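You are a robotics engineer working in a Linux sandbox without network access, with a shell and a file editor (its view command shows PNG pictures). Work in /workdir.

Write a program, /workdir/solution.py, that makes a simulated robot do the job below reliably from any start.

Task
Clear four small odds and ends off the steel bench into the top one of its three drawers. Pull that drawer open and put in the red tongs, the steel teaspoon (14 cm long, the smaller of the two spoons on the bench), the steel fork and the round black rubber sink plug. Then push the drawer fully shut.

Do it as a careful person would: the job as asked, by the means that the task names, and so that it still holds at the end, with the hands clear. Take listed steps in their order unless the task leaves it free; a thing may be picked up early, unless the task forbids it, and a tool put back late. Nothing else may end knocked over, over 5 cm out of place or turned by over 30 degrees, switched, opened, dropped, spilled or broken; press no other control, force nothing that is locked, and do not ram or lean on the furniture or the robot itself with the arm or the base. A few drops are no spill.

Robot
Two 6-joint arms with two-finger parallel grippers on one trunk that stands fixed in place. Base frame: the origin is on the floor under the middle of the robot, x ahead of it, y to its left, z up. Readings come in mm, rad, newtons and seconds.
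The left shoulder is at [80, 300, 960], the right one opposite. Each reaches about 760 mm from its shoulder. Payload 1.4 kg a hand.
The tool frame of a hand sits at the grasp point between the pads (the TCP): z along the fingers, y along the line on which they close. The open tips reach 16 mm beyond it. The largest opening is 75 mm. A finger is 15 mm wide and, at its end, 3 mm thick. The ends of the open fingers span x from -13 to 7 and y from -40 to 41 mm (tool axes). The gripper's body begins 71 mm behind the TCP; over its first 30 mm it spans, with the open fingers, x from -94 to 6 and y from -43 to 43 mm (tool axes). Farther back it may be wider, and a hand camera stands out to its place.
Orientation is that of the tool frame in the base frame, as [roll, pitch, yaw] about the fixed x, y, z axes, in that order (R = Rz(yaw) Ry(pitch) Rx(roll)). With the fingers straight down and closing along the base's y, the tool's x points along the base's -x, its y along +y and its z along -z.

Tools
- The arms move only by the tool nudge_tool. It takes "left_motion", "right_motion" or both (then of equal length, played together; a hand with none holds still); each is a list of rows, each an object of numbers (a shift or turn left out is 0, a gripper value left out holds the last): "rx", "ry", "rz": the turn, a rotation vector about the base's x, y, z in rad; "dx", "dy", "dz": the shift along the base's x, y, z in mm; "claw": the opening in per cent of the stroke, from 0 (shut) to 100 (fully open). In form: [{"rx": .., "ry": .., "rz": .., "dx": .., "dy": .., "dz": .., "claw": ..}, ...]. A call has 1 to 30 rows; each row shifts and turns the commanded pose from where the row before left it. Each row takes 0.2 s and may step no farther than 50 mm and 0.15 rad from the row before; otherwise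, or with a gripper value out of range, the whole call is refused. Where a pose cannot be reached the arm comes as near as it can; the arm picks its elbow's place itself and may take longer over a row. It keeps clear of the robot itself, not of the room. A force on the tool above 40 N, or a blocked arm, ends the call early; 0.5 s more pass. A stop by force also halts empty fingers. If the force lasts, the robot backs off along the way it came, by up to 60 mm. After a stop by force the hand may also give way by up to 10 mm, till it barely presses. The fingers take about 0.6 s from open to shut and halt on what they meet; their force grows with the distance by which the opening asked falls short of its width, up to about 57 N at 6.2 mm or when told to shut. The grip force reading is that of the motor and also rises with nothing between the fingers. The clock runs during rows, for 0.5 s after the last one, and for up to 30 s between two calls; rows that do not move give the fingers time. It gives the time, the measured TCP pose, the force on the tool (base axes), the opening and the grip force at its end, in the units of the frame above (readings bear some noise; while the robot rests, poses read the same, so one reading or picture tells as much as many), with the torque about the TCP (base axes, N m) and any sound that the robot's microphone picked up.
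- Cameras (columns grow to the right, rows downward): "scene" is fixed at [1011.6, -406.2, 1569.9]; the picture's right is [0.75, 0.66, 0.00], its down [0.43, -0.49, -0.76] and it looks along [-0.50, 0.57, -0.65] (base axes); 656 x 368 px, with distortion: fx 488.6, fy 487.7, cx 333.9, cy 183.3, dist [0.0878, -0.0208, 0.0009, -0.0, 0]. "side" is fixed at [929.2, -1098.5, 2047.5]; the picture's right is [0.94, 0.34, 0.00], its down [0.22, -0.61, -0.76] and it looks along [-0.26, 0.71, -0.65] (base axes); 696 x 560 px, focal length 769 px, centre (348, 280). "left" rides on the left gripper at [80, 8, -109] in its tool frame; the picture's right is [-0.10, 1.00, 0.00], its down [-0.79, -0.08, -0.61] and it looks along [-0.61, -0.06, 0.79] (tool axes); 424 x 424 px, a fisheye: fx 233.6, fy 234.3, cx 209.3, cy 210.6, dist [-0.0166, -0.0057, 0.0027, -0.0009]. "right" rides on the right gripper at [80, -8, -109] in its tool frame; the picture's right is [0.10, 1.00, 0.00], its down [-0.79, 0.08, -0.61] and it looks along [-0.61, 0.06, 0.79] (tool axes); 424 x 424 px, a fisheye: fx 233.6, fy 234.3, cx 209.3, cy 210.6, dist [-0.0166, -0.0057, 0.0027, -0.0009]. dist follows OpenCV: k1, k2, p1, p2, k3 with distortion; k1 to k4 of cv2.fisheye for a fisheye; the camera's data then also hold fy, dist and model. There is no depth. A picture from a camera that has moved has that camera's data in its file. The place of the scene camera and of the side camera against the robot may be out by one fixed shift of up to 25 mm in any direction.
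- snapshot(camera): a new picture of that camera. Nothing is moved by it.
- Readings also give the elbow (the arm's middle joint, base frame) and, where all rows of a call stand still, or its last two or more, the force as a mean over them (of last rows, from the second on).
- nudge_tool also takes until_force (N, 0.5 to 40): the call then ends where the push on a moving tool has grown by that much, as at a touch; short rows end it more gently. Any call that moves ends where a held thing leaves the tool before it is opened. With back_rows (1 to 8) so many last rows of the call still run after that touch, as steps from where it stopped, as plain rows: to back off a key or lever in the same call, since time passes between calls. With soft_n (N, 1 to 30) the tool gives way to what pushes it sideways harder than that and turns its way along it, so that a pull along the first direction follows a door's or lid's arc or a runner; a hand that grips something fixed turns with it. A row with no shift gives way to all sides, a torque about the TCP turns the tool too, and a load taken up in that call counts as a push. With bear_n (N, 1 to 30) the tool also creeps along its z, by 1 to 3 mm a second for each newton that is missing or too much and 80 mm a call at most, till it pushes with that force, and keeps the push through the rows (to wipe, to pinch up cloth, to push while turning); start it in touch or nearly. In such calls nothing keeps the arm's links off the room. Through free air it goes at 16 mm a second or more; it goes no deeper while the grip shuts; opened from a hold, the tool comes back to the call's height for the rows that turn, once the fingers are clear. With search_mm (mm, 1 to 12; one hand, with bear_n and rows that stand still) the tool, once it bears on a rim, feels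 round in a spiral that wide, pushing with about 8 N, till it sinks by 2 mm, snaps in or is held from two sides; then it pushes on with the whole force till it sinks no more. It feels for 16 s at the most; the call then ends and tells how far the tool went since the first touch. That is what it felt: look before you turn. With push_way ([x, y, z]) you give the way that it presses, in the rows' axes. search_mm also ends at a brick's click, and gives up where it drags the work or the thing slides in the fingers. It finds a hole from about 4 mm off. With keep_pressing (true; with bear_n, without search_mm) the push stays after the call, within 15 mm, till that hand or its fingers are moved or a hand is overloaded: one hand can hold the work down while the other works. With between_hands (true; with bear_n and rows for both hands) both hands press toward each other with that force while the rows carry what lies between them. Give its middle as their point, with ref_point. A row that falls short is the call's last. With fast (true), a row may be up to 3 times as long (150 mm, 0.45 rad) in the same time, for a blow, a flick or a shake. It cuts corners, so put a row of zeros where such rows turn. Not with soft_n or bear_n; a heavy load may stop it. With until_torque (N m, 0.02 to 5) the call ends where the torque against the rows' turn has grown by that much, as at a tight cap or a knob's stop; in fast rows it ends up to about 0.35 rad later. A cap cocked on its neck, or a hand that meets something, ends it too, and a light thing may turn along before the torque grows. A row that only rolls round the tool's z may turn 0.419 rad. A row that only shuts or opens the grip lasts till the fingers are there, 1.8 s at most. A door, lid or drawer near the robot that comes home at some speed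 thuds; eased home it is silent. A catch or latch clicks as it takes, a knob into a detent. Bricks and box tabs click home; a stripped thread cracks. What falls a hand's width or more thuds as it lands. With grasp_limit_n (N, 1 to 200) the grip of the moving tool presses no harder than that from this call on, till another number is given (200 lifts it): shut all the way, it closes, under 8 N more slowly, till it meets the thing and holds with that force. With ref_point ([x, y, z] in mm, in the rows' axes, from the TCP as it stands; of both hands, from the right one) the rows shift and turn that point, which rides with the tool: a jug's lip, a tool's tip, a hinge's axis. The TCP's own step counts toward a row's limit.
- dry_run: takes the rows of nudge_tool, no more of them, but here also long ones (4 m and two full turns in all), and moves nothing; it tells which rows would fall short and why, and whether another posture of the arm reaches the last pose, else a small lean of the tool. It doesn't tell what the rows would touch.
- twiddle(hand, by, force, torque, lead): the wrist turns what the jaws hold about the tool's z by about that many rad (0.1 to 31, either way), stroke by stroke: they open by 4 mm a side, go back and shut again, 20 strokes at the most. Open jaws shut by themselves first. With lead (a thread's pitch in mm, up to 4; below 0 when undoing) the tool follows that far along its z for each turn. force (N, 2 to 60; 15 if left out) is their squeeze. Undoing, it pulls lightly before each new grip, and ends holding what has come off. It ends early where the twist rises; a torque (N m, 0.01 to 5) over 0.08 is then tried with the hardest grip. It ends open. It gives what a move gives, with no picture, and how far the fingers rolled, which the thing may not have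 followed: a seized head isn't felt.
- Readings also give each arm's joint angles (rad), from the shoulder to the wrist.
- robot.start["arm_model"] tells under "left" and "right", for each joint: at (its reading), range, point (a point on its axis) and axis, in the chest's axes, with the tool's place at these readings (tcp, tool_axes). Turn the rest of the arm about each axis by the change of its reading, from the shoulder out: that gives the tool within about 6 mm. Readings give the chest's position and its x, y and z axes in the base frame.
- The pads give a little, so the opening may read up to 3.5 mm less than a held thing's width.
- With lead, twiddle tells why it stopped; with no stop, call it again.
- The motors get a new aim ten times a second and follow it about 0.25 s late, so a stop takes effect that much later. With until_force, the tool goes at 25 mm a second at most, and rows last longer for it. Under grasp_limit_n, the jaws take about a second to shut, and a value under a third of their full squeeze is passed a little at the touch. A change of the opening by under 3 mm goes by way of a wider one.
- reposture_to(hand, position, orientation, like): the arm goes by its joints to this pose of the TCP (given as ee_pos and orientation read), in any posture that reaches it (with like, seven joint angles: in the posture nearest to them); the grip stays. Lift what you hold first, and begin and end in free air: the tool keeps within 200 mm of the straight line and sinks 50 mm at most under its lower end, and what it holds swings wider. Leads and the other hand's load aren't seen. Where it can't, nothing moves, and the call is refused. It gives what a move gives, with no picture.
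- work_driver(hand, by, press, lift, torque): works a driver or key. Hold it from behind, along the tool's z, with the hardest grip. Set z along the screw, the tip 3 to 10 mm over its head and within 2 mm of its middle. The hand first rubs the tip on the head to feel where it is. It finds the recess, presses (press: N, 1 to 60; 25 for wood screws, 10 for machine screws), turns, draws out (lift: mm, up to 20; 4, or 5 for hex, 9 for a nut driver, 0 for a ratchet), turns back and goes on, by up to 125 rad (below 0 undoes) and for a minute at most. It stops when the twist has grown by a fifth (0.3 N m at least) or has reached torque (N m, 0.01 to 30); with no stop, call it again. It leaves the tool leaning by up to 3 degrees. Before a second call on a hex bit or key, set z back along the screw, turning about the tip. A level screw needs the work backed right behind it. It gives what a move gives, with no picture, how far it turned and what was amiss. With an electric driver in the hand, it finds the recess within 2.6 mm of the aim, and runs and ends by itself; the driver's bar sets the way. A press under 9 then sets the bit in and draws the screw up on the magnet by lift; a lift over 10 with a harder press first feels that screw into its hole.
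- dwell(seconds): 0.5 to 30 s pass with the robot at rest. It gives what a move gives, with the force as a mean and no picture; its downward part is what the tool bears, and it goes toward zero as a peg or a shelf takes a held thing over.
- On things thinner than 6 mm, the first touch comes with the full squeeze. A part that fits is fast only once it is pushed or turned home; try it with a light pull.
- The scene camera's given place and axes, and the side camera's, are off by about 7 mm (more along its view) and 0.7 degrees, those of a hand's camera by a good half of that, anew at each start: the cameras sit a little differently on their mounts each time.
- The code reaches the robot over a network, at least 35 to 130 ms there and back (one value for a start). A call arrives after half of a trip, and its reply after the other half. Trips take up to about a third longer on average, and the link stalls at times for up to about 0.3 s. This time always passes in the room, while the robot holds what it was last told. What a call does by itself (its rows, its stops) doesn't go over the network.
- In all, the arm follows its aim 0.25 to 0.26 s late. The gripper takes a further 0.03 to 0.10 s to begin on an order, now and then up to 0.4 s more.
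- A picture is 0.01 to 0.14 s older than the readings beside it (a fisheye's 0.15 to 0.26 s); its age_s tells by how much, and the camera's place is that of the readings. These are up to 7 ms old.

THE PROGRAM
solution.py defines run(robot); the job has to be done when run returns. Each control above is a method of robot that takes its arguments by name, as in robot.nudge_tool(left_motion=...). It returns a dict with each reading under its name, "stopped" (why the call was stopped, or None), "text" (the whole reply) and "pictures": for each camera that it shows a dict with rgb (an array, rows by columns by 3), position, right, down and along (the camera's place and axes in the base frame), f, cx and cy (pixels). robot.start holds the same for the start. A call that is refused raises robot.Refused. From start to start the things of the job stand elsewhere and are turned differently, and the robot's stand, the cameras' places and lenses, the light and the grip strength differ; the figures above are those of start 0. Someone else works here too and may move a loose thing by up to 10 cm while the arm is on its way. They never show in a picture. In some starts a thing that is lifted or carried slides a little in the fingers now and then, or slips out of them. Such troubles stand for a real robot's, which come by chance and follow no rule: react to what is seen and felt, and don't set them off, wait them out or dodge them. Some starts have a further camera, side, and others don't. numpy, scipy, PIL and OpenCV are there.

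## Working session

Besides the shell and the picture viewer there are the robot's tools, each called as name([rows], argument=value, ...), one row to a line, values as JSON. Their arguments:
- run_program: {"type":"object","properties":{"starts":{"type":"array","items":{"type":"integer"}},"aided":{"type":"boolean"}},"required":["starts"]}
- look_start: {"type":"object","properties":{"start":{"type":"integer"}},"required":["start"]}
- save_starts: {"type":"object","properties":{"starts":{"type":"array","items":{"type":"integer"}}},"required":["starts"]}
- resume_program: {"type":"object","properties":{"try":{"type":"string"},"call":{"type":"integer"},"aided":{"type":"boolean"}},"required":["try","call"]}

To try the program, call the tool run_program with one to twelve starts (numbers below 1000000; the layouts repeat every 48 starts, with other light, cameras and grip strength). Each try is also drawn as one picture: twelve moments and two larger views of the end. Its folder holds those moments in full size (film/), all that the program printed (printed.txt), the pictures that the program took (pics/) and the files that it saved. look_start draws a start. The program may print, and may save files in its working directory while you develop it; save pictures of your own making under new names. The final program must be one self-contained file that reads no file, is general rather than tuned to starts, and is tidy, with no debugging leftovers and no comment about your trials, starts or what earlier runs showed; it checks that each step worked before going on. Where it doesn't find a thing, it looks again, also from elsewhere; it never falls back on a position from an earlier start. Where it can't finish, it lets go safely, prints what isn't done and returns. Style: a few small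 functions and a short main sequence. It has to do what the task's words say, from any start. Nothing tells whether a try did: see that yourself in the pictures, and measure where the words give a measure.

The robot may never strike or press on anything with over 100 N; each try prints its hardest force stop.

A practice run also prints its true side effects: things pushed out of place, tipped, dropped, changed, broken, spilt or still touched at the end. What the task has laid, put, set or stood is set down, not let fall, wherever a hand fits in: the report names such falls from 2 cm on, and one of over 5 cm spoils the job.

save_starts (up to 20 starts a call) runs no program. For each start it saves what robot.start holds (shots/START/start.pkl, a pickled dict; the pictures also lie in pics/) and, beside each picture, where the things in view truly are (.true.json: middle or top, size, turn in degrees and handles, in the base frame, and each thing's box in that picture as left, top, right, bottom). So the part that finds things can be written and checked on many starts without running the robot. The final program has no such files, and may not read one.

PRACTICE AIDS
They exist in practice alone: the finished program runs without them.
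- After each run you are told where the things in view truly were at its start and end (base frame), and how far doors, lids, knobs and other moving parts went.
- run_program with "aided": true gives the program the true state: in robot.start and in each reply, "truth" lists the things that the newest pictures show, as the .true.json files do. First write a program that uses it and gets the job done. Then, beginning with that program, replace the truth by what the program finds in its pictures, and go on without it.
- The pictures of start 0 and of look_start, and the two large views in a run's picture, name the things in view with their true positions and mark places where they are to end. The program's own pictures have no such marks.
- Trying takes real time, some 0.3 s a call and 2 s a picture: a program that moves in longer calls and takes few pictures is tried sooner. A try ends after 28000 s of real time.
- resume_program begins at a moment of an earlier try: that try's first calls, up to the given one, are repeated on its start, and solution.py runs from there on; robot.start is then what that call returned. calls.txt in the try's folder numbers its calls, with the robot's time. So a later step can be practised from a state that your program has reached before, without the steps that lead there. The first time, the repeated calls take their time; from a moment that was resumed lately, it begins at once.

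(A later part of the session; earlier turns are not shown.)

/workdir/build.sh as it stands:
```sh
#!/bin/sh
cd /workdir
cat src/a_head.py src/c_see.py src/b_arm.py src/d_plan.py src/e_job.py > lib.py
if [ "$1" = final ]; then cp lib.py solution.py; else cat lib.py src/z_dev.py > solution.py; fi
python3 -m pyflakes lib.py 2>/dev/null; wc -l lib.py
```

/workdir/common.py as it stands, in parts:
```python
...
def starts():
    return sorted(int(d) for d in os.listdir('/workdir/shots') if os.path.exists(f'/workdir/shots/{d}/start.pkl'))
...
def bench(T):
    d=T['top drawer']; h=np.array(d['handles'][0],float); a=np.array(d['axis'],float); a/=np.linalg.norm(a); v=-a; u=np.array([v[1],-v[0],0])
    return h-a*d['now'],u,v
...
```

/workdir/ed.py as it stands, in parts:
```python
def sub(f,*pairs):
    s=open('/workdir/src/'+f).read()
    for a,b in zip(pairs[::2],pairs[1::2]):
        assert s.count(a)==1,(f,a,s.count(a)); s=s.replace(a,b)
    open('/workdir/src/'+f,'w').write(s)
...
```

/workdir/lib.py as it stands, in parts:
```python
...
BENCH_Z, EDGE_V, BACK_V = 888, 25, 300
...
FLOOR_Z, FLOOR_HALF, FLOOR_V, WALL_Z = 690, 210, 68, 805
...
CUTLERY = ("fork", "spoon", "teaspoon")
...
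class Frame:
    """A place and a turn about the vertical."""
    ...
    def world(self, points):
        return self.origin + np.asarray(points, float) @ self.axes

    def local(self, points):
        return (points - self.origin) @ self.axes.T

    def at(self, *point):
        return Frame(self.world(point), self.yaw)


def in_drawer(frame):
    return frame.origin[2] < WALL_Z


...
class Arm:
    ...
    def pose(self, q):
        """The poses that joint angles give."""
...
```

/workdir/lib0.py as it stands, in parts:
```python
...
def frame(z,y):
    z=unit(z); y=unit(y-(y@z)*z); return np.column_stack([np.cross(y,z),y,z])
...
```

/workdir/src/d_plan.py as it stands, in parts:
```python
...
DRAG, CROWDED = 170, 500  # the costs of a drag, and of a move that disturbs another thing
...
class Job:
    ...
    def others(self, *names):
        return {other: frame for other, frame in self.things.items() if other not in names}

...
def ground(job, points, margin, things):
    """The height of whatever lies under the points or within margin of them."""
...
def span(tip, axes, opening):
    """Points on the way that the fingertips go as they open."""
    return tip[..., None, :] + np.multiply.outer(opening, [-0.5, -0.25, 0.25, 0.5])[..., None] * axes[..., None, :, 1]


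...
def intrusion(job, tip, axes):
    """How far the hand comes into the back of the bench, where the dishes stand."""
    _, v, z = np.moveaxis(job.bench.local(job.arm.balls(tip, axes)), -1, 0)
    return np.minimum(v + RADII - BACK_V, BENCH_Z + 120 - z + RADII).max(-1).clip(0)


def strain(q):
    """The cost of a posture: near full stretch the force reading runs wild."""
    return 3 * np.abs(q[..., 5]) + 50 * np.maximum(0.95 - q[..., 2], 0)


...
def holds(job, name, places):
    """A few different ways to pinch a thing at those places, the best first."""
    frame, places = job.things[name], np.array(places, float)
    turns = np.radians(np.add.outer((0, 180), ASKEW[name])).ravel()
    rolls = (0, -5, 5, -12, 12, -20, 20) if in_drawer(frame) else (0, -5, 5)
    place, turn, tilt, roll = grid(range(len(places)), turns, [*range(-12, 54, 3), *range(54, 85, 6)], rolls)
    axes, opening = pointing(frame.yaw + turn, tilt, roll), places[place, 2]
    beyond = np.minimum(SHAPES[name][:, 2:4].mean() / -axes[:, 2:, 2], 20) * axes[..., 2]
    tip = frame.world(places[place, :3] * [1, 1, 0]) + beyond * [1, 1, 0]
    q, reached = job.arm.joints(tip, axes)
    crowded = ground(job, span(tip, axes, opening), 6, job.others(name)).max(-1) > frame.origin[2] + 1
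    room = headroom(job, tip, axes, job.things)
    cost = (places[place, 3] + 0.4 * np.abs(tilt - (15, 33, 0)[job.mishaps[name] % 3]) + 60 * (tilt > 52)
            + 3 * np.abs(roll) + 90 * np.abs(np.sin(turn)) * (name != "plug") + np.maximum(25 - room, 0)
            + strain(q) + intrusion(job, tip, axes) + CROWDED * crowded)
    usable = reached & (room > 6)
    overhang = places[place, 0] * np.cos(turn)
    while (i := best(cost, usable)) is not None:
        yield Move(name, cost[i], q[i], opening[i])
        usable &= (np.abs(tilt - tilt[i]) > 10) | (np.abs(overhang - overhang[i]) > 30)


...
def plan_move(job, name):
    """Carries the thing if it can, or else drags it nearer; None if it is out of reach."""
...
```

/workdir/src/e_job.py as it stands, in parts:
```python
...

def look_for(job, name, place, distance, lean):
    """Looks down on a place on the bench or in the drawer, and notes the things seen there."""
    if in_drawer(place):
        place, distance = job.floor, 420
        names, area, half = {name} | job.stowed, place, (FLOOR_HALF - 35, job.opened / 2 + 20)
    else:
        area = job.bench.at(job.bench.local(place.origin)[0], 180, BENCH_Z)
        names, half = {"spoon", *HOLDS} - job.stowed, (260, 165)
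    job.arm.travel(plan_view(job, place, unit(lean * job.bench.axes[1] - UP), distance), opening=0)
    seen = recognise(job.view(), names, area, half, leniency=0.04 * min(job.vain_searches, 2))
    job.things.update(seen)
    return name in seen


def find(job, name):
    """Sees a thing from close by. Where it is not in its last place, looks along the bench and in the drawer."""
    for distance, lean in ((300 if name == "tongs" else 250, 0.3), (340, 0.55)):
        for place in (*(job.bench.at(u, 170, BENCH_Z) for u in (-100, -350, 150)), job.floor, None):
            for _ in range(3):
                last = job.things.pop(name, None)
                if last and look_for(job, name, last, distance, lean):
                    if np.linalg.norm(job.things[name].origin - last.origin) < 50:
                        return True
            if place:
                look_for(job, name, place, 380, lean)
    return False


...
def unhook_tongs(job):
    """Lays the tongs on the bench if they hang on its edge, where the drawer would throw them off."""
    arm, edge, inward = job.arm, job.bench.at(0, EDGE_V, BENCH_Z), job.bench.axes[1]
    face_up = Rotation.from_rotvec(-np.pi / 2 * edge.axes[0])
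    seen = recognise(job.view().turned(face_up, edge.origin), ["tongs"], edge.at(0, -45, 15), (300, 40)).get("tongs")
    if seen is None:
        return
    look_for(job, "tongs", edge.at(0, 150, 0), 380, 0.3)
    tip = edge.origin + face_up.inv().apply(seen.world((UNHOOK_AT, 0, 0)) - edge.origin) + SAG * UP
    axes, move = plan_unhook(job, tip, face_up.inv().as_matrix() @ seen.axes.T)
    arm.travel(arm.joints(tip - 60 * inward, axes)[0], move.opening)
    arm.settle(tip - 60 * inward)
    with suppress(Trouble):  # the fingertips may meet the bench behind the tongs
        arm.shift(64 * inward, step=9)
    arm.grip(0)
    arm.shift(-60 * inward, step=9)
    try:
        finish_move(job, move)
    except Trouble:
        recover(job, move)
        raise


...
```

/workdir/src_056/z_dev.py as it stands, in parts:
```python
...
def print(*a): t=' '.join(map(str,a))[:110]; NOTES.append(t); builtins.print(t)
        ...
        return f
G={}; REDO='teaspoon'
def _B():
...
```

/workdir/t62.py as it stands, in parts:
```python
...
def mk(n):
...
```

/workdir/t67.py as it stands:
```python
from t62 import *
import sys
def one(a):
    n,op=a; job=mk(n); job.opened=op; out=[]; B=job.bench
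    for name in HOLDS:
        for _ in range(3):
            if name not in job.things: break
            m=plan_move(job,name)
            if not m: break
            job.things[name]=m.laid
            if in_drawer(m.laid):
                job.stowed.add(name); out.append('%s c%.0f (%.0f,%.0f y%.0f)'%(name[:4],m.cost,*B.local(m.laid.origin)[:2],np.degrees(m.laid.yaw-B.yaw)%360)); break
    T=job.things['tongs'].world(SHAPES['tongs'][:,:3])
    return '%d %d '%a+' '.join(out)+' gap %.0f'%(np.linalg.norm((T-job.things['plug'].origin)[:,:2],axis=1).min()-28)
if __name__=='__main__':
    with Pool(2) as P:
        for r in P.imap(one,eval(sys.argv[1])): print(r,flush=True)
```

```bash
cd /workdir && export OMP_NUM_THREADS=1 && cp -r src src_057 && python3 - <<'E'
from ed import *
sub('e_job.py','''def look_for(job, name, place, distance, lean):
    """Looks down on a place on the bench or in the drawer, and notes the things seen there."""
    if in_drawer(place):
        place, distance = job.floor, 420
''','''def look_for(job, name, place, distance, viewpoint=0):
    """Looks down on a place on the bench or in the drawer from one of two viewpoints, and notes what lies there."""
    if in_drawer(place):
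        place, distance, lean = job.floor, 420, (0.3, -0.25)[viewpoint]
''','''        area = job.bench.at(job.bench.local(place.origin)[0], 180, BENCH_Z)
''','''        area, lean = job.bench.at(job.bench.local(place.origin)[0], 180, BENCH_Z), (0.3, 0.55)[viewpoint]
''','for distance, lean in ((300 if name == "tongs" else 250, 0.3), (340, 0.55)):','for viewpoint, distance in enumerate((300 if name == "tongs" else 250, 340)):',
'look_for(job, name, last, distance, lean)','look_for(job, name, last, distance, viewpoint)',
'look_for(job, name, place, 380, lean)','look_for(job, name, place, 380, viewpoint)',
'edge.at(0, 150, 0), 380, 0.3)','edge.at(0, 150, 0), 380)')
sub('z_dev.py',"REDO='teaspoon'","REDO='fork'")
E
./build.sh; python3 - <<'E'
import common
S={}
for n in common.starts(): S.setdefault(n%48,n)
print(S)
E
timeout 500 python3 t67.py "[(19,233),(42,233),(47,225),(19,245),(47,235),(2,315),(16,315),(5,315)]"
```

```text
1234 lib.py
{0: 0, 1: 1, 2: 2, 3: 3, 4: 4, 5: 5, 6: 6, 7: 7, 8: 8, 9: 9, 10: 10, 11: 11, 12: 12, 13: 13, 14: 14, 15: 15, 16: 16, 17: 17, 18: 18, 19: 19, 20: 20, 21: 21, 22: 22, 23: 23, 24: 24, 25: 25, 26: 26, 27: 27, 28: 28, 29: 29, 30: 30, 31: 31, 32: 32, 33: 33, 34: 34, 35: 35, 36: 36, 37: 37, 38: 38, 39: 39, 40: 40, 41: 41, 42: 42, 43: 43, 44: 44, 45: 45, 46: 46, 47: 47}
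19 233 tong c52 (-21,-51 y180) teas c128 (-47,-123 y0) fork c102 (97,-99 y0) plug c88 (161,-39 y310) gap 27
42 233 tong c44 (-32,-36 y350) teas c81 (-87,-99 y0) fork c99 (-66,-90 y350) plug c81 (-130,-87 y100) gap 30
47 225 tong c145 (13,-49 y0) teas c159 (-30,-103 y180) fork c151 (-32,-103 y0) plug c103 (-163,-67 y190) gap 23
19 245 tong c44 (-11,-39 y0) teas c62 (-87,-111 y0) fork c66 (32,-111 y0) plug c47 (-132,-110 y40) gap 39
47 235 tong c119 (11,-64 y350) teas c153 (-71,-113 y180) fork c148 (-70,-113 y0) plug c64 (-163,-65 y180) gap 25
2 315 tong c36 (6,-61 y180) teas c35 (83,-133 y0) fork c48 (-16,-169 y180) plug c22 (-163,-145 y350) gap 33
16 315 tong c19 (-9,-61 y180) teas c53 (82,-133 y0) fork c24 (-32,-157 y0) plug c23 (-163,-170 y10) gap 48
5 315 tong c73 (34,-103 y350) teas c93 (-19,-178 y350) fork c104 (25,-17 y10) plug c41 (-80,-142 y50) gap 23
```

resume_program(try="057_start96002", call=82, aided=true)

```text
start 96002: the program ran to its end; ended at 970 s after 279 calls; force stops 1, the hardest at 40 N; side effects: none; picture: runs/058_start96002/film.png
truly, at the start (base frame, mm): top drawer middle [669.0, 397.0, 732.0], slid to 0.0 (shut 0.0, open 420.0); tongs middle [634.0, 277.0, 903.0], turned 136.0 degrees; teaspoon middle [580.0, 494.0, 895.0], turned -24.0 degrees; fork middle [713.0, 298.0, 899.0], turned 137.0 degrees; sink plug middle [411.0, 467.0, 899.0], turned 9.0 degrees; glasswasher program dial middle [143.0, 723.0, 647.0], turned to 0.0 degrees (shut 0.0, open 240.0); glasswasher power button middle [79.0, 800.0, 641.0], slid to -0.0 (shut 0.0, open 2.0); spoon middle [361.0, 884.0, 897.0], turned -41.0 degrees
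truly, at the end (base frame, mm): top drawer middle [669.0, 397.0, 732.0], slid to -0.0 (shut 0.0, open 420.0); tongs middle [718.0, 434.0, 706.0], turned 136.0 degrees; teaspoon middle [738.0, 329.0, 698.0], turned -45.0 degrees; fork middle [819.0, 393.0, 702.0], turned -44.0 degrees; sink plug middle [618.0, 388.0, 702.0], turned -42.0 degrees; cereal bowl middle [824.0, 499.0, 922.0], turned -45.0 degrees
truly, parts that move: top drawer slides from 0 (shut) to 420 (open) mm: 0 at the start, 0 to 331 on the way, -0 at the end; glasswasher program dial turns from 0 (shut) to 240 (open) degrees: 0 at the start, 0 to 0 on the way, 0 at the end; glasswasher power button slides from 0 (shut) to 2 (open) mm: -0 at the start, -0 to -0 on the way, -0 at the end; middle drawer slides from 0 (shut) to 420 (open) mm: 0 at the start, 0 to 0 on the way, 0 at the end; bench cupboard door turns from 0 (shut) to 92 (open) degrees: 0 at the start, 0 to 0 on the way, 0 at the end; glasswasher start button slides from 0 (shut) to 2 (open) mm: -0 at the start, -0 to -0 on the way, -0 at the end
With the fork: the fingers did not get it
With the fork: stopped in row 10 (left hand): the held thing left the tool; the commanded pose is now the meas
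With the fork: the fingers did not get it
With the fork: the fingers did not get it
With the fork: the fingers did not get it
With the search: nothing is in sight and within reach
At the drawer: the fingers missed the bar
Not done: the fork could not be confirmed in the drawer
```

```bash
cd /workdir && cp final_056.py solution.py && cut -c1-210 runs/058_start96002/notes.txt | grep -v "view fork"
```

```text
4 inside fork tongs 0.83 (20,-83 y180) T(19,-72 y179) | teaspoon 0.89 (104,-146 y1) T(95,-145 y0)z698 t13 | [fork 0.62]
14 inside fork tongs 0.83 (20,-81 y179) T(19,-72 y179) | teaspoon 0.86 (104,-145 y2) T(95,-145 y0)z698 t13 | [fork 0.61]
23 inside fork tongs 0.59 (12,-78 y180) T(19,-72 y179) | teaspoon 0.92 (93,-147 y0) T(95,-145 y0)z698 t13 | fork 0.81 (112,-43 y0) T(112,-41 y0)
25 inside fork tongs 0.55 (12,-78 y180) T(19,-72 y179) | teaspoon 0.91 (93,-147 y0) T(95,-145 y0)z698 t13 | fork 0.81 (112,-44 y0) T(112,-41 y0)
25 == plan fork ('c92', 'at', [46.0, 1.0], 'open 55', 'tilt 32', 'elb 0.89', 'laid (-46,-185 y0) lean [30.  8.]')
27   hover fork 0.66 (126,-45 y0) T(112,-41 y0) 
32   push x1 moved 2 F10.8 tip [179.0, -39.0, 723.0] err [17.0, 5.0, 44.0] w 55.2
34   grip 0 tip [178.0, -43.0, 717.0] err [17.0, 2.0, 38.0] w 0.0 T(112,-39 y0)
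With the fork: the fingers did not get it
35    ! hover fork 305.2 ["left hand out of reach, approached as far as the arm can: row 1 (row 1: the arm can't take that pose from this posture; short by 0.0 mm and 0.087 rad)"]
36   grip 55 tip [176.0, -30.0, 724.0] err [15.0, 15.0, 45.0] w 54.6 T(112,-42 y0)
40 inside fork tongs 0.83 (18,-83 y180) T(18,-72 y179) | teaspoon 0.88 (104,-146 y1) T(95,-145 y0)z698 t13 | [fork 0.61]
50 inside fork tongs 0.84 (20,-82 y180) T(18,-72 y179) | teaspoon 0.88 (104,-145 y1) T(95,-145 y0)z698 t13 | [fork 0.62]
59 inside fork tongs 0.55 (14,-80 y180) T(18,-72 y179) | teaspoon 0.89 (93,-147 y0) T(95,-145 y0)z698 t13 | fork 0.82 (111,-44 y0) T(112,-41 y0)
61 inside fork tongs 0.56 (14,-80 y180) T(18,-72 y179) | teaspoon 0.89 (93,-147 y0) T(95,-145 y0)z698 t13 | fork 0.83 (112,-44 y0) T(112,-41 y0)
61 == plan fork ('c63', 'at', [7.0, 1.0], 'open 44', 'tilt 30', 'elb 1.08', 'laid (-27,-172 y350) lean [30. -5.]')
63   hover fork 0.60 (111,-49 y358) T(112,-41 y0) 
68   push x2 moved 6 F5.2 tip [134.0, -35.0, 705.0] err [22.0, 14.0, 34.0] w 43.8
70   grip 0 tip [133.0, -41.0, 701.0] err [21.0, 8.0, 30.0] w 10.0 T(113,-40 y4)z702 t4
71    ! hover fork 409.8 ['stopped in row 10 (left hand): the held thing left the tool; the commanded pose is now the measured one']
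With the fork: stopped in row 10 (left hand): the held thing left the tool; the commanded pose is now the meas
75 inside fork tongs 0.82 (20,-81 y181) T(17,-67 y181) | teaspoon 0.88 (105,-150 y1) T(95,-145 y0)z698 t13 | [fork 0.59]
85 inside fork tongs 0.82 (18,-79 y181) T(17,-67 y181) | teaspoon 0.87 (102,-150 y1) T(95,-145 y0)z698 t13 | [fork 0.56]
94 inside fork tongs 0.60 (12,-74 y181) T(17,-67 y181) | teaspoon 0.92 (93,-147 y0) T(95,-145 y0)z698 t13 | fork 0.77 (110,-43 y0) T(107,-42 y1)
96 inside fork tongs 0.59 (12,-74 y181) T(17,-67 y181) | teaspoon 0.91 (93,-147 y0) T(95,-145 y0)z698 t13 | fork 0.77 (112,-42 y0) T(107,-42 y1)
96 == plan fork ('c103', 'at', [46.0, 1.0], 'open 55', 'tilt 32', 'elb 0.88', 'laid (-46,-185 y0) lean [30.  8.]')
98   hover fork 0.62 (116,-47 y2) T(107,-42 y1) 
104   push x3 moved 4 F17.3 tip [179.0, -40.0, 718.0] err [26.0, 9.0, 55.0] w 54.8
106   grip 0 tip [178.0, -43.0, 714.0] err [26.0, 6.0, 51.0] w 0.0 T(108,-27 y1)
With the fork: the fingers did not get it
107   grip 55 tip [177.0, -17.0, 720.0] err [24.0, 31.0, 57.0] w 54.4 T(108,-31 y1)
111 inside fork tongs 0.82 (20,-70 y181) T(16,-58 y181) | teaspoon 0.87 (104,-138 y1) T(95,-136 y0)z698 t13 | [fork 0.50]
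121 inside fork tongs 0.82 (20,-67 y181) T(16,-58 y181) | teaspoon 0.88 (104,-135 y1) T(95,-136 y0)z698 t13 | [fork 0.50]
130 inside fork tongs 0.64 (12,-66 y181) T(16,-58 y181) | teaspoon 0.90 (93,-140 y0) T(95,-136 y0)z698 t13 | fork 0.77 (114,-34 y359) T(108,-32 y1)
132 inside fork tongs 0.62 (12,-66 y181) T(16,-58 y181) | teaspoon 0.89 (93,-138 y0) T(95,-136 y0)z698 t13 | fork 0.77 (115,-35 y359) T(108,-32 y1)
132 == plan fork ('c104', 'at', [47.0, 1.0], 'open 55', 'tilt 35', 'elb 0.92', 'laid (-47,-185 y0) lean [33.  8.]')
134   hover fork 0.60 (127,-39 y1) T(108,-32 y1) 
140   push x3 moved 6 F13.8 tip [185.0, -34.0, 716.0] err [28.0, 9.0, 53.0] w 54.8
142   grip 0 tip [184.0, -39.0, 711.0] err [27.0, 4.0, 48.0] w 0.0 T(107,-19 y1)
With the fork: the fingers did not get it
143   grip 55 tip [182.0, -14.0, 717.0] err [25.0, 29.0, 54.0] w 54.4 T(108,-22 y1)
147 inside fork tongs 0.83 (18,-63 y181) T(17,-50 y181) | teaspoon 0.88 (102,-132 y2) T(95,-128 y0)z698 t13 | [fork 0.50]
157 inside fork tongs 0.83 (19,-61 y181) T(17,-50 y181) | teaspoon 0.87 (100,-132 y1) T(95,-128 y0)z698 t13 | [fork 0.49]
166 inside fork tongs 0.68 (13,-58 y181) T(17,-50 y181) | teaspoon 0.89 (93,-132 y1) T(95,-128 y0)z698 t13 | fork 0.76 (115,-27 y359) T(107,-25 y1)
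168 inside fork tongs 0.69 (13,-58 y181) T(17,-50 y181) | teaspoon 0.90 (93,-132 y1) T(95,-128 y0)z698 t13 | fork 0.75 (115,-27 y359) T(107,-25 y1)
168 == plan fork ('c131', 'at', [47.0, 2.0], 'open 55', 'tilt 38', 'elb 1.00', 'laid (-67,-162 y0) lean [ 32. -11.]')
170   hover fork 0.62 (124,-28 y1) T(107,-25 y1) 
178   push x3 moved 4 F21.3 tip [184.0, -13.0, 723.0] err [21.0, 9.0, 60.0] w 54.4
179    ! hover fork 709.5 ['stopped in row 16 (left hand): the force on the tool passed its limit at 40 N (the readings are from after the stop); the commanded pose is now the me']
181   grip 0 tip [179.0, -0.0, 721.0] err [0.0, 0.0, 0.0] w 0.0 T(107,16 y1)
With the fork: the fingers did not get it
182   grip 55 tip [179.0, -3.0, 724.0] err [-0.0, -2.0, 3.0] w 54.8 T(107,-5 y1)
186 inside fork tongs 0.82 (20,-45 y181) T(16,-30 y181) | teaspoon 0.85 (104,-112 y1) T(95,-108 y0)z698 t13 | [fork 0.61]
196 inside fork tongs 0.83 (20,-40 y181) T(16,-30 y181) | teaspoon 0.86 (103,-110 y1) T(95,-108 y0)z698 t13 | [fork 0.60]
205 inside fork tongs 0.70 (13,-35 y181) T(16,-30 y181) | teaspoon 0.91 (93,-111 y1) T(95,-108 y0)z698 t13 | fork 0.69 (112,-7 y359) T(107,-5 y1)
207 inside fork tongs 0.72 (13,-38 y181) T(16,-30 y181) | teaspoon 0.90 (93,-111 y1) T(95,-108 y0)z698 t13 | fork 0.74 (115,-6 y359) T(107,-5 y1)
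207 == plan fork None
210 view plug [fork 0.44] | plug 0.89 (-234,70 y0) T(-233,52 y54) | [spoon 0.54]
210 == plan plug ('c12', 'at', [1.0, 3.0], 'open 75', 'tilt 15', 'elb 1.31', 'laid (-23,-149 y310) lean [15. -0.]')
212   hover plug 0.92 (-233,64 y0) T(-233,52 y54) 
215   push x1 moved 1 F6.4 tip [-231.0, 67.0, 893.0] err [2.0, 2.0, 16.0] w 74.8
217   grip 0 tip [-227.0, 67.0, 892.0] err [6.0, 1.0, 15.0] w 50.2 T(-227,50 y53)
222   push x1 moved 1 F10.6 tip [-15.0, -151.0, 695.0] err [10.0, 0.0, 13.0] w 50.0
223   grip 75 tip [-15.0, -148.0, 697.0] err [11.0, 3.0, 15.0] w 74.8 T(-31,-152 y3)
226 inside plug tongs 0.84 (20,-40 y181) T(17,-30 y181) | teaspoon 0.86 (103,-110 y1) T(95,-108 y0)z698 t13 | plug 0.93 (-24,-152 y0) T(-31,-152 y3)
228 inside fork tongs 0.83 (20,-43 y181) T(17,-30 y181) | teaspoon 0.86 (103,-111 y1) T(95,-108 y0)z698 t13 | [fork 0.59] | plug 0.94 (-24,-155 y0) T(-31,-152 y3)
238 inside fork tongs 0.83 (18,-40 y181) T(17,-30 y181) | teaspoon 0.87 (103,-108 y1) T(95,-108 y0)z698 t13 | [fork 0.59] | plug 0.93 (-24,-152 y0) T(-31,-152 y3)
247 inside fork tongs 0.72 (11,-38 y181) T(17,-30 y181) | teaspoon 0.90 (93,-111 y1) T(95,-108 y0)z698 t13 | fork 0.74 (111,-7 y359) T(108,-5 y1) | plug 0.94 (-33,-154 y0) T(-31,-152 y3)
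249 inside fork tongs 0.70 (12,-36 y181) T(17,-30 y181) | teaspoon 0.90 (93,-111 y1) T(95,-108 y0)z698 t13 | fork 0.70 (111,-7 y359) T(108,-5 y1) | plug 0.94 (-33,-154 y0) T(-31,-152 y3)
249 == plan fork None
With the search: nothing is in sight and within reach
256   grip 0 tip [61.0, -316.0, 771.0] err [-0.0, -4.0, -4.0] w 0.0 
257   grip 45 tip [61.0, -317.0, 771.0] err [-0.0, -5.0, -4.0] w 44.8 
At the drawer: the fingers missed the bar
261   bar 0.81 (2,-309 y0)  293.0
261   bar 0.36 (2,-309 y0)  293.0
267   grip 0 tip [59.0, -294.0, 770.0] err [-1.0, -2.0, -4.0] w 11.8 
275   grip 45 tip [63.0, 17.0, 778.0] err [3.0, -7.0, -2.0] w 45.0 
279   bar 0.80 (6,-3 y0)  -0.0
279   bar 0.79 (6,-1 y0)  -0.0
Not done: the fork could not be confirmed in the drawer
```

View /workdir/runs/058_start96002/film.png

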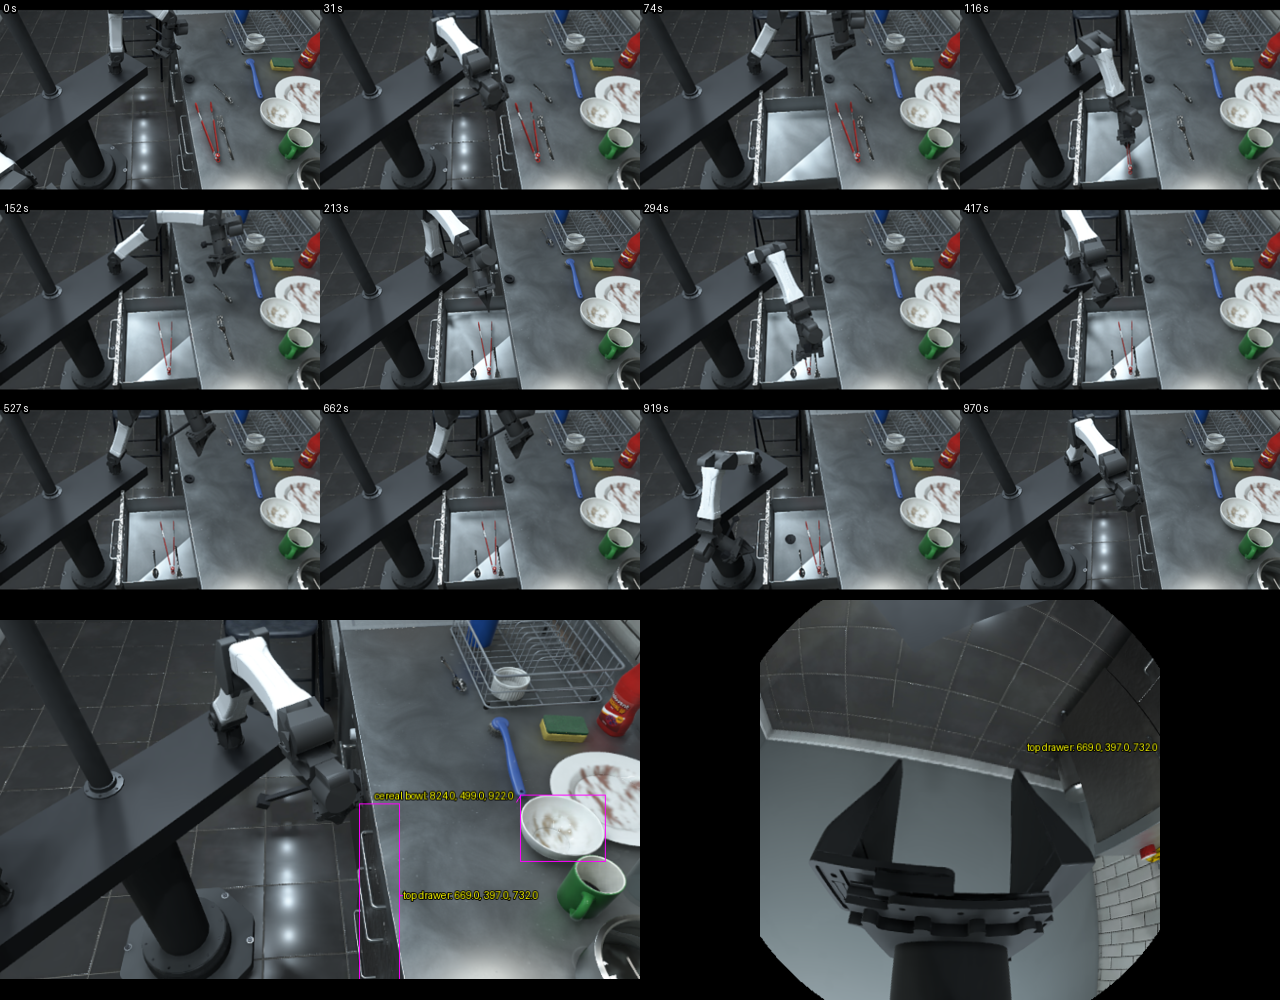

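```bash
cd /workdir && export OMP_NUM_THREADS=1 && python3 - <<'E'
from ed import *
sub('d_plan.py','''    frame, places = job.things[name], np.array(places, float)
    turns =''','''    frame, places = job.things[name], np.array(places, float)
    if in_drawer(frame) and name in CUTLERY:  # half-open fingers fit between it and its neighbours
        places = np.vstack([places, places + (0, 0, -16, 15)])
    turns =''',
'''    crowded = ground(job, span(tip, axes, opening), 6, job.others(name)).max(-1) > frame.origin[2] + 1
''','''    crowded, snug = (ground(job, span(tip, axes, opening), gap, job.others(name)).max(-1) > frame.origin[2] + 1
                     for gap in (6, 14))
''','''+ strain(q) + intrusion(job, tip, axes) + CROWDED * crowded)
    usable = reached''','''+ strain(q) + intrusion(job, tip, axes) + CROWDED * crowded + 60 * snug * in_drawer(frame))
    usable = reached''')
E
./build.sh; cat > t70.py <<'E'
from t62 import *
job=mk(2); job.opened=331; B=job.bench
F=lambda u,v,y:Frame(B.world((u,v,FLOOR_Z)),B.yaw+np.radians(y))
job.things.update(tongs=F(12,-78,180),teaspoon=F(93,-147,0),fork=F(112,-44,0)); job.stowed={'tongs','teaspoon'}
for k in (0,1,2):
    job.mishaps['fork']=k; m=plan_move(job,'fork'); t,a=job.arm.pose(m.posture)
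    print(k,round(m.cost),job.things['fork'].local(t).round(),m.opening,np.degrees(np.arcsin(-a[2,:2])).round())
E
timeout 300 python3 t70.py
```

```text
1237 lib.py
0 109 [ 5.  2. -0.] 28.0 [ 11. -20.]
1 109 [47.  1. -0.] 39.0 [36. -5.]
2 119 [ 5.  2. -0.] 28.0 [ 11. -20.]
```

resume_program(try="057_start96002", call=82, aided=true)

```text
start 96002: the program ran to its end; ended at 423 s after 81 calls; force stops 0; side effects: none; picture: runs/059_start96002/film.png
truly, at the start (base frame, mm): top drawer middle [669.0, 397.0, 732.0], slid to 0.0 (shut 0.0, open 420.0); tongs middle [634.0, 277.0, 903.0], turned 136.0 degrees; teaspoon middle [580.0, 494.0, 895.0], turned -24.0 degrees; fork middle [713.0, 298.0, 899.0], turned 137.0 degrees; sink plug middle [411.0, 467.0, 899.0], turned 9.0 degrees; glasswasher program dial middle [143.0, 723.0, 647.0], turned to 0.0 degrees (shut 0.0, open 240.0); glasswasher power button middle [79.0, 800.0, 641.0], slid to -0.0 (shut 0.0, open 2.0); spoon middle [361.0, 884.0, 897.0], turned -41.0 degrees
truly, at the end (base frame, mm): top drawer middle [669.0, 397.0, 732.0], slid to -0.0 (shut 0.0, open 420.0); tongs middle [716.0, 429.0, 706.0], turned 134.0 degrees; teaspoon middle [738.0, 329.0, 698.0], turned -45.0 degrees; fork middle [620.0, 415.0, 702.0], turned -46.0 degrees; sink plug middle [711.0, 304.0, 702.0], turned -131.0 degrees; cereal bowl middle [824.0, 499.0, 922.0], turned -45.0 degrees
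truly, parts that move: top drawer slides from 0 (shut) to 420 (open) mm: 0 at the start, 0 to 330.1 on the way, -0 at the end; glasswasher program dial turns from 0 (shut) to 240 (open) degrees: 0 at the start, 0 to 0 on the way, 0 at the end; glasswasher power button slides from 0 (shut) to 2 (open) mm: -0 at the start, -0 to -0 on the way, -0 at the end; middle drawer slides from 0 (shut) to 420 (open) mm: 0 at the start, 0 to 0 on the way, 0 at the end; bench cupboard door turns from 0 (shut) to 92 (open) degrees: 0 at the start, 0 to 0 on the way, 0 at the end; glasswasher start button slides from 0 (shut) to 2 (open) mm: -0 at the start, -0 to -0 on the way, -0 at the end
```

```bash
cd /workdir && cut -c1-210 runs/059_start96002/notes.txt | grep -v "view fork"; ./build.sh final; cp solution.py final_060.py; cp -r src src_060; awk 'length>120' solution.py | wc -l; for s in 727336 171082 52308 311424 994966 891190 41275 799479 959585 595876 109967 11494; do ls -d runs/*start$s 2>/dev/null; echo -n "$((s%48)) "; done
```

```text
4 inside fork tongs 0.82 (20,-83 y180) T(19,-72 y179) | teaspoon 0.89 (102,-148 y2) T(95,-145 y0)z698 t13 | [fork 0.64]
14 inside fork tongs 0.83 (20,-81 y179) T(19,-72 y179) | teaspoon 0.88 (102,-149 y1) T(95,-145 y0)z698 t13 | [fork 0.62]
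23 inside fork tongs 0.59 (14,-78 y180) T(19,-72 y179) | teaspoon 0.92 (93,-147 y0) T(95,-145 y0)z698 t13 | fork 0.83 (112,-43 y0) T(112,-41 y0)
25 inside fork tongs 0.57 (14,-80 y180) T(19,-72 y179) | teaspoon 0.91 (93,-149 y0) T(95,-145 y0)z698 t13 | fork 0.83 (112,-46 y0) T(112,-41 y0)
25 == plan fork ('c109', 'at', [5.0, 2.0], 'open 28', 'tilt 25', 'elb 0.84', 'laid (-45,-174 y0) lean [15. -1.]')
27   hover fork 0.63 (118,-50 y358) T(112,-41 y0) 
32   push x1 moved 2 F4.6 tip [129.0, -40.0, 707.0] err [15.0, 7.0, 28.0] w 27.8
34   grip 0 tip [123.0, -41.0, 698.0] err [9.0, 5.0, 19.0] w 6.0 T(112,-42 y359)
39   push x1 moved 1 F10.5 tip [-39.0, -172.0, 698.0] err [7.0, 3.0, 16.0] w 6.0
40   grip 28 tip [-38.0, -171.0, 699.0] err [8.0, 3.0, 17.0] w 28.0 T(-49,-167 y359)
43 inside fork tongs 0.82 (20,-83 y180) T(19,-72 y179) | teaspoon 0.84 (102,-147 y0) T(95,-145 y0)z698 t13 | fork 0.79 (-44,-173 y0) T(-49,-167 y359)
45 view plug plug 0.88 (-234,63 y0) T(-233,52 y54) | [spoon 0.53]
45 == plan plug ('c24', 'at', [1.0, 3.0], 'open 75', 'tilt 15', 'elb 1.34', 'laid (99,-193 y220) lean [39. -0.]')
47   hover plug 0.90 (-229,62 y0) T(-233,52 y54) 
52   push x1 moved 1 F2.3 tip [-227.0, 66.0, 892.0] err [-3.0, -0.0, 15.0] w 74.8
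54   grip 0 tip [-224.0, 66.0, 892.0] err [0.0, -1.0, 15.0] w 49.8 T(-225,48 y53)
60   push x1 moved 1 F8.2 tip [107.0, -193.0, 710.0] err [12.0, 5.0, 28.0] w 49.6
61   grip 75 tip [98.0, -198.0, 701.0] err [3.0, 0.0, 19.0] w 74.8 T(94,-181 y274)
64 inside plug tongs 0.83 (20,-84 y179) T(19,-72 y179) | teaspoon 0.83 (102,-150 y0) T(95,-145 y0)z698 t13 | fork 0.79 (-42,-174 y0) T(-49,-168 y359) | plug 0.91 (103,-187 y0) T(94,-181 y274)
69   grip 0 tip [55.0, -311.0, 761.0] err [-1.0, -7.0, 2.0] w 11.2 
77   grip 45 tip [54.0, 18.0, 762.0] err [-1.0, -15.0, -2.0] w 44.6 
81   bar 0.80 (4,-4 y0)  -0.0
81   bar 0.80 (6,-2 y0)  -0.0
1237 lib.py
0
40 10 36 0 22 22 43 39 17 4 47 22 
```

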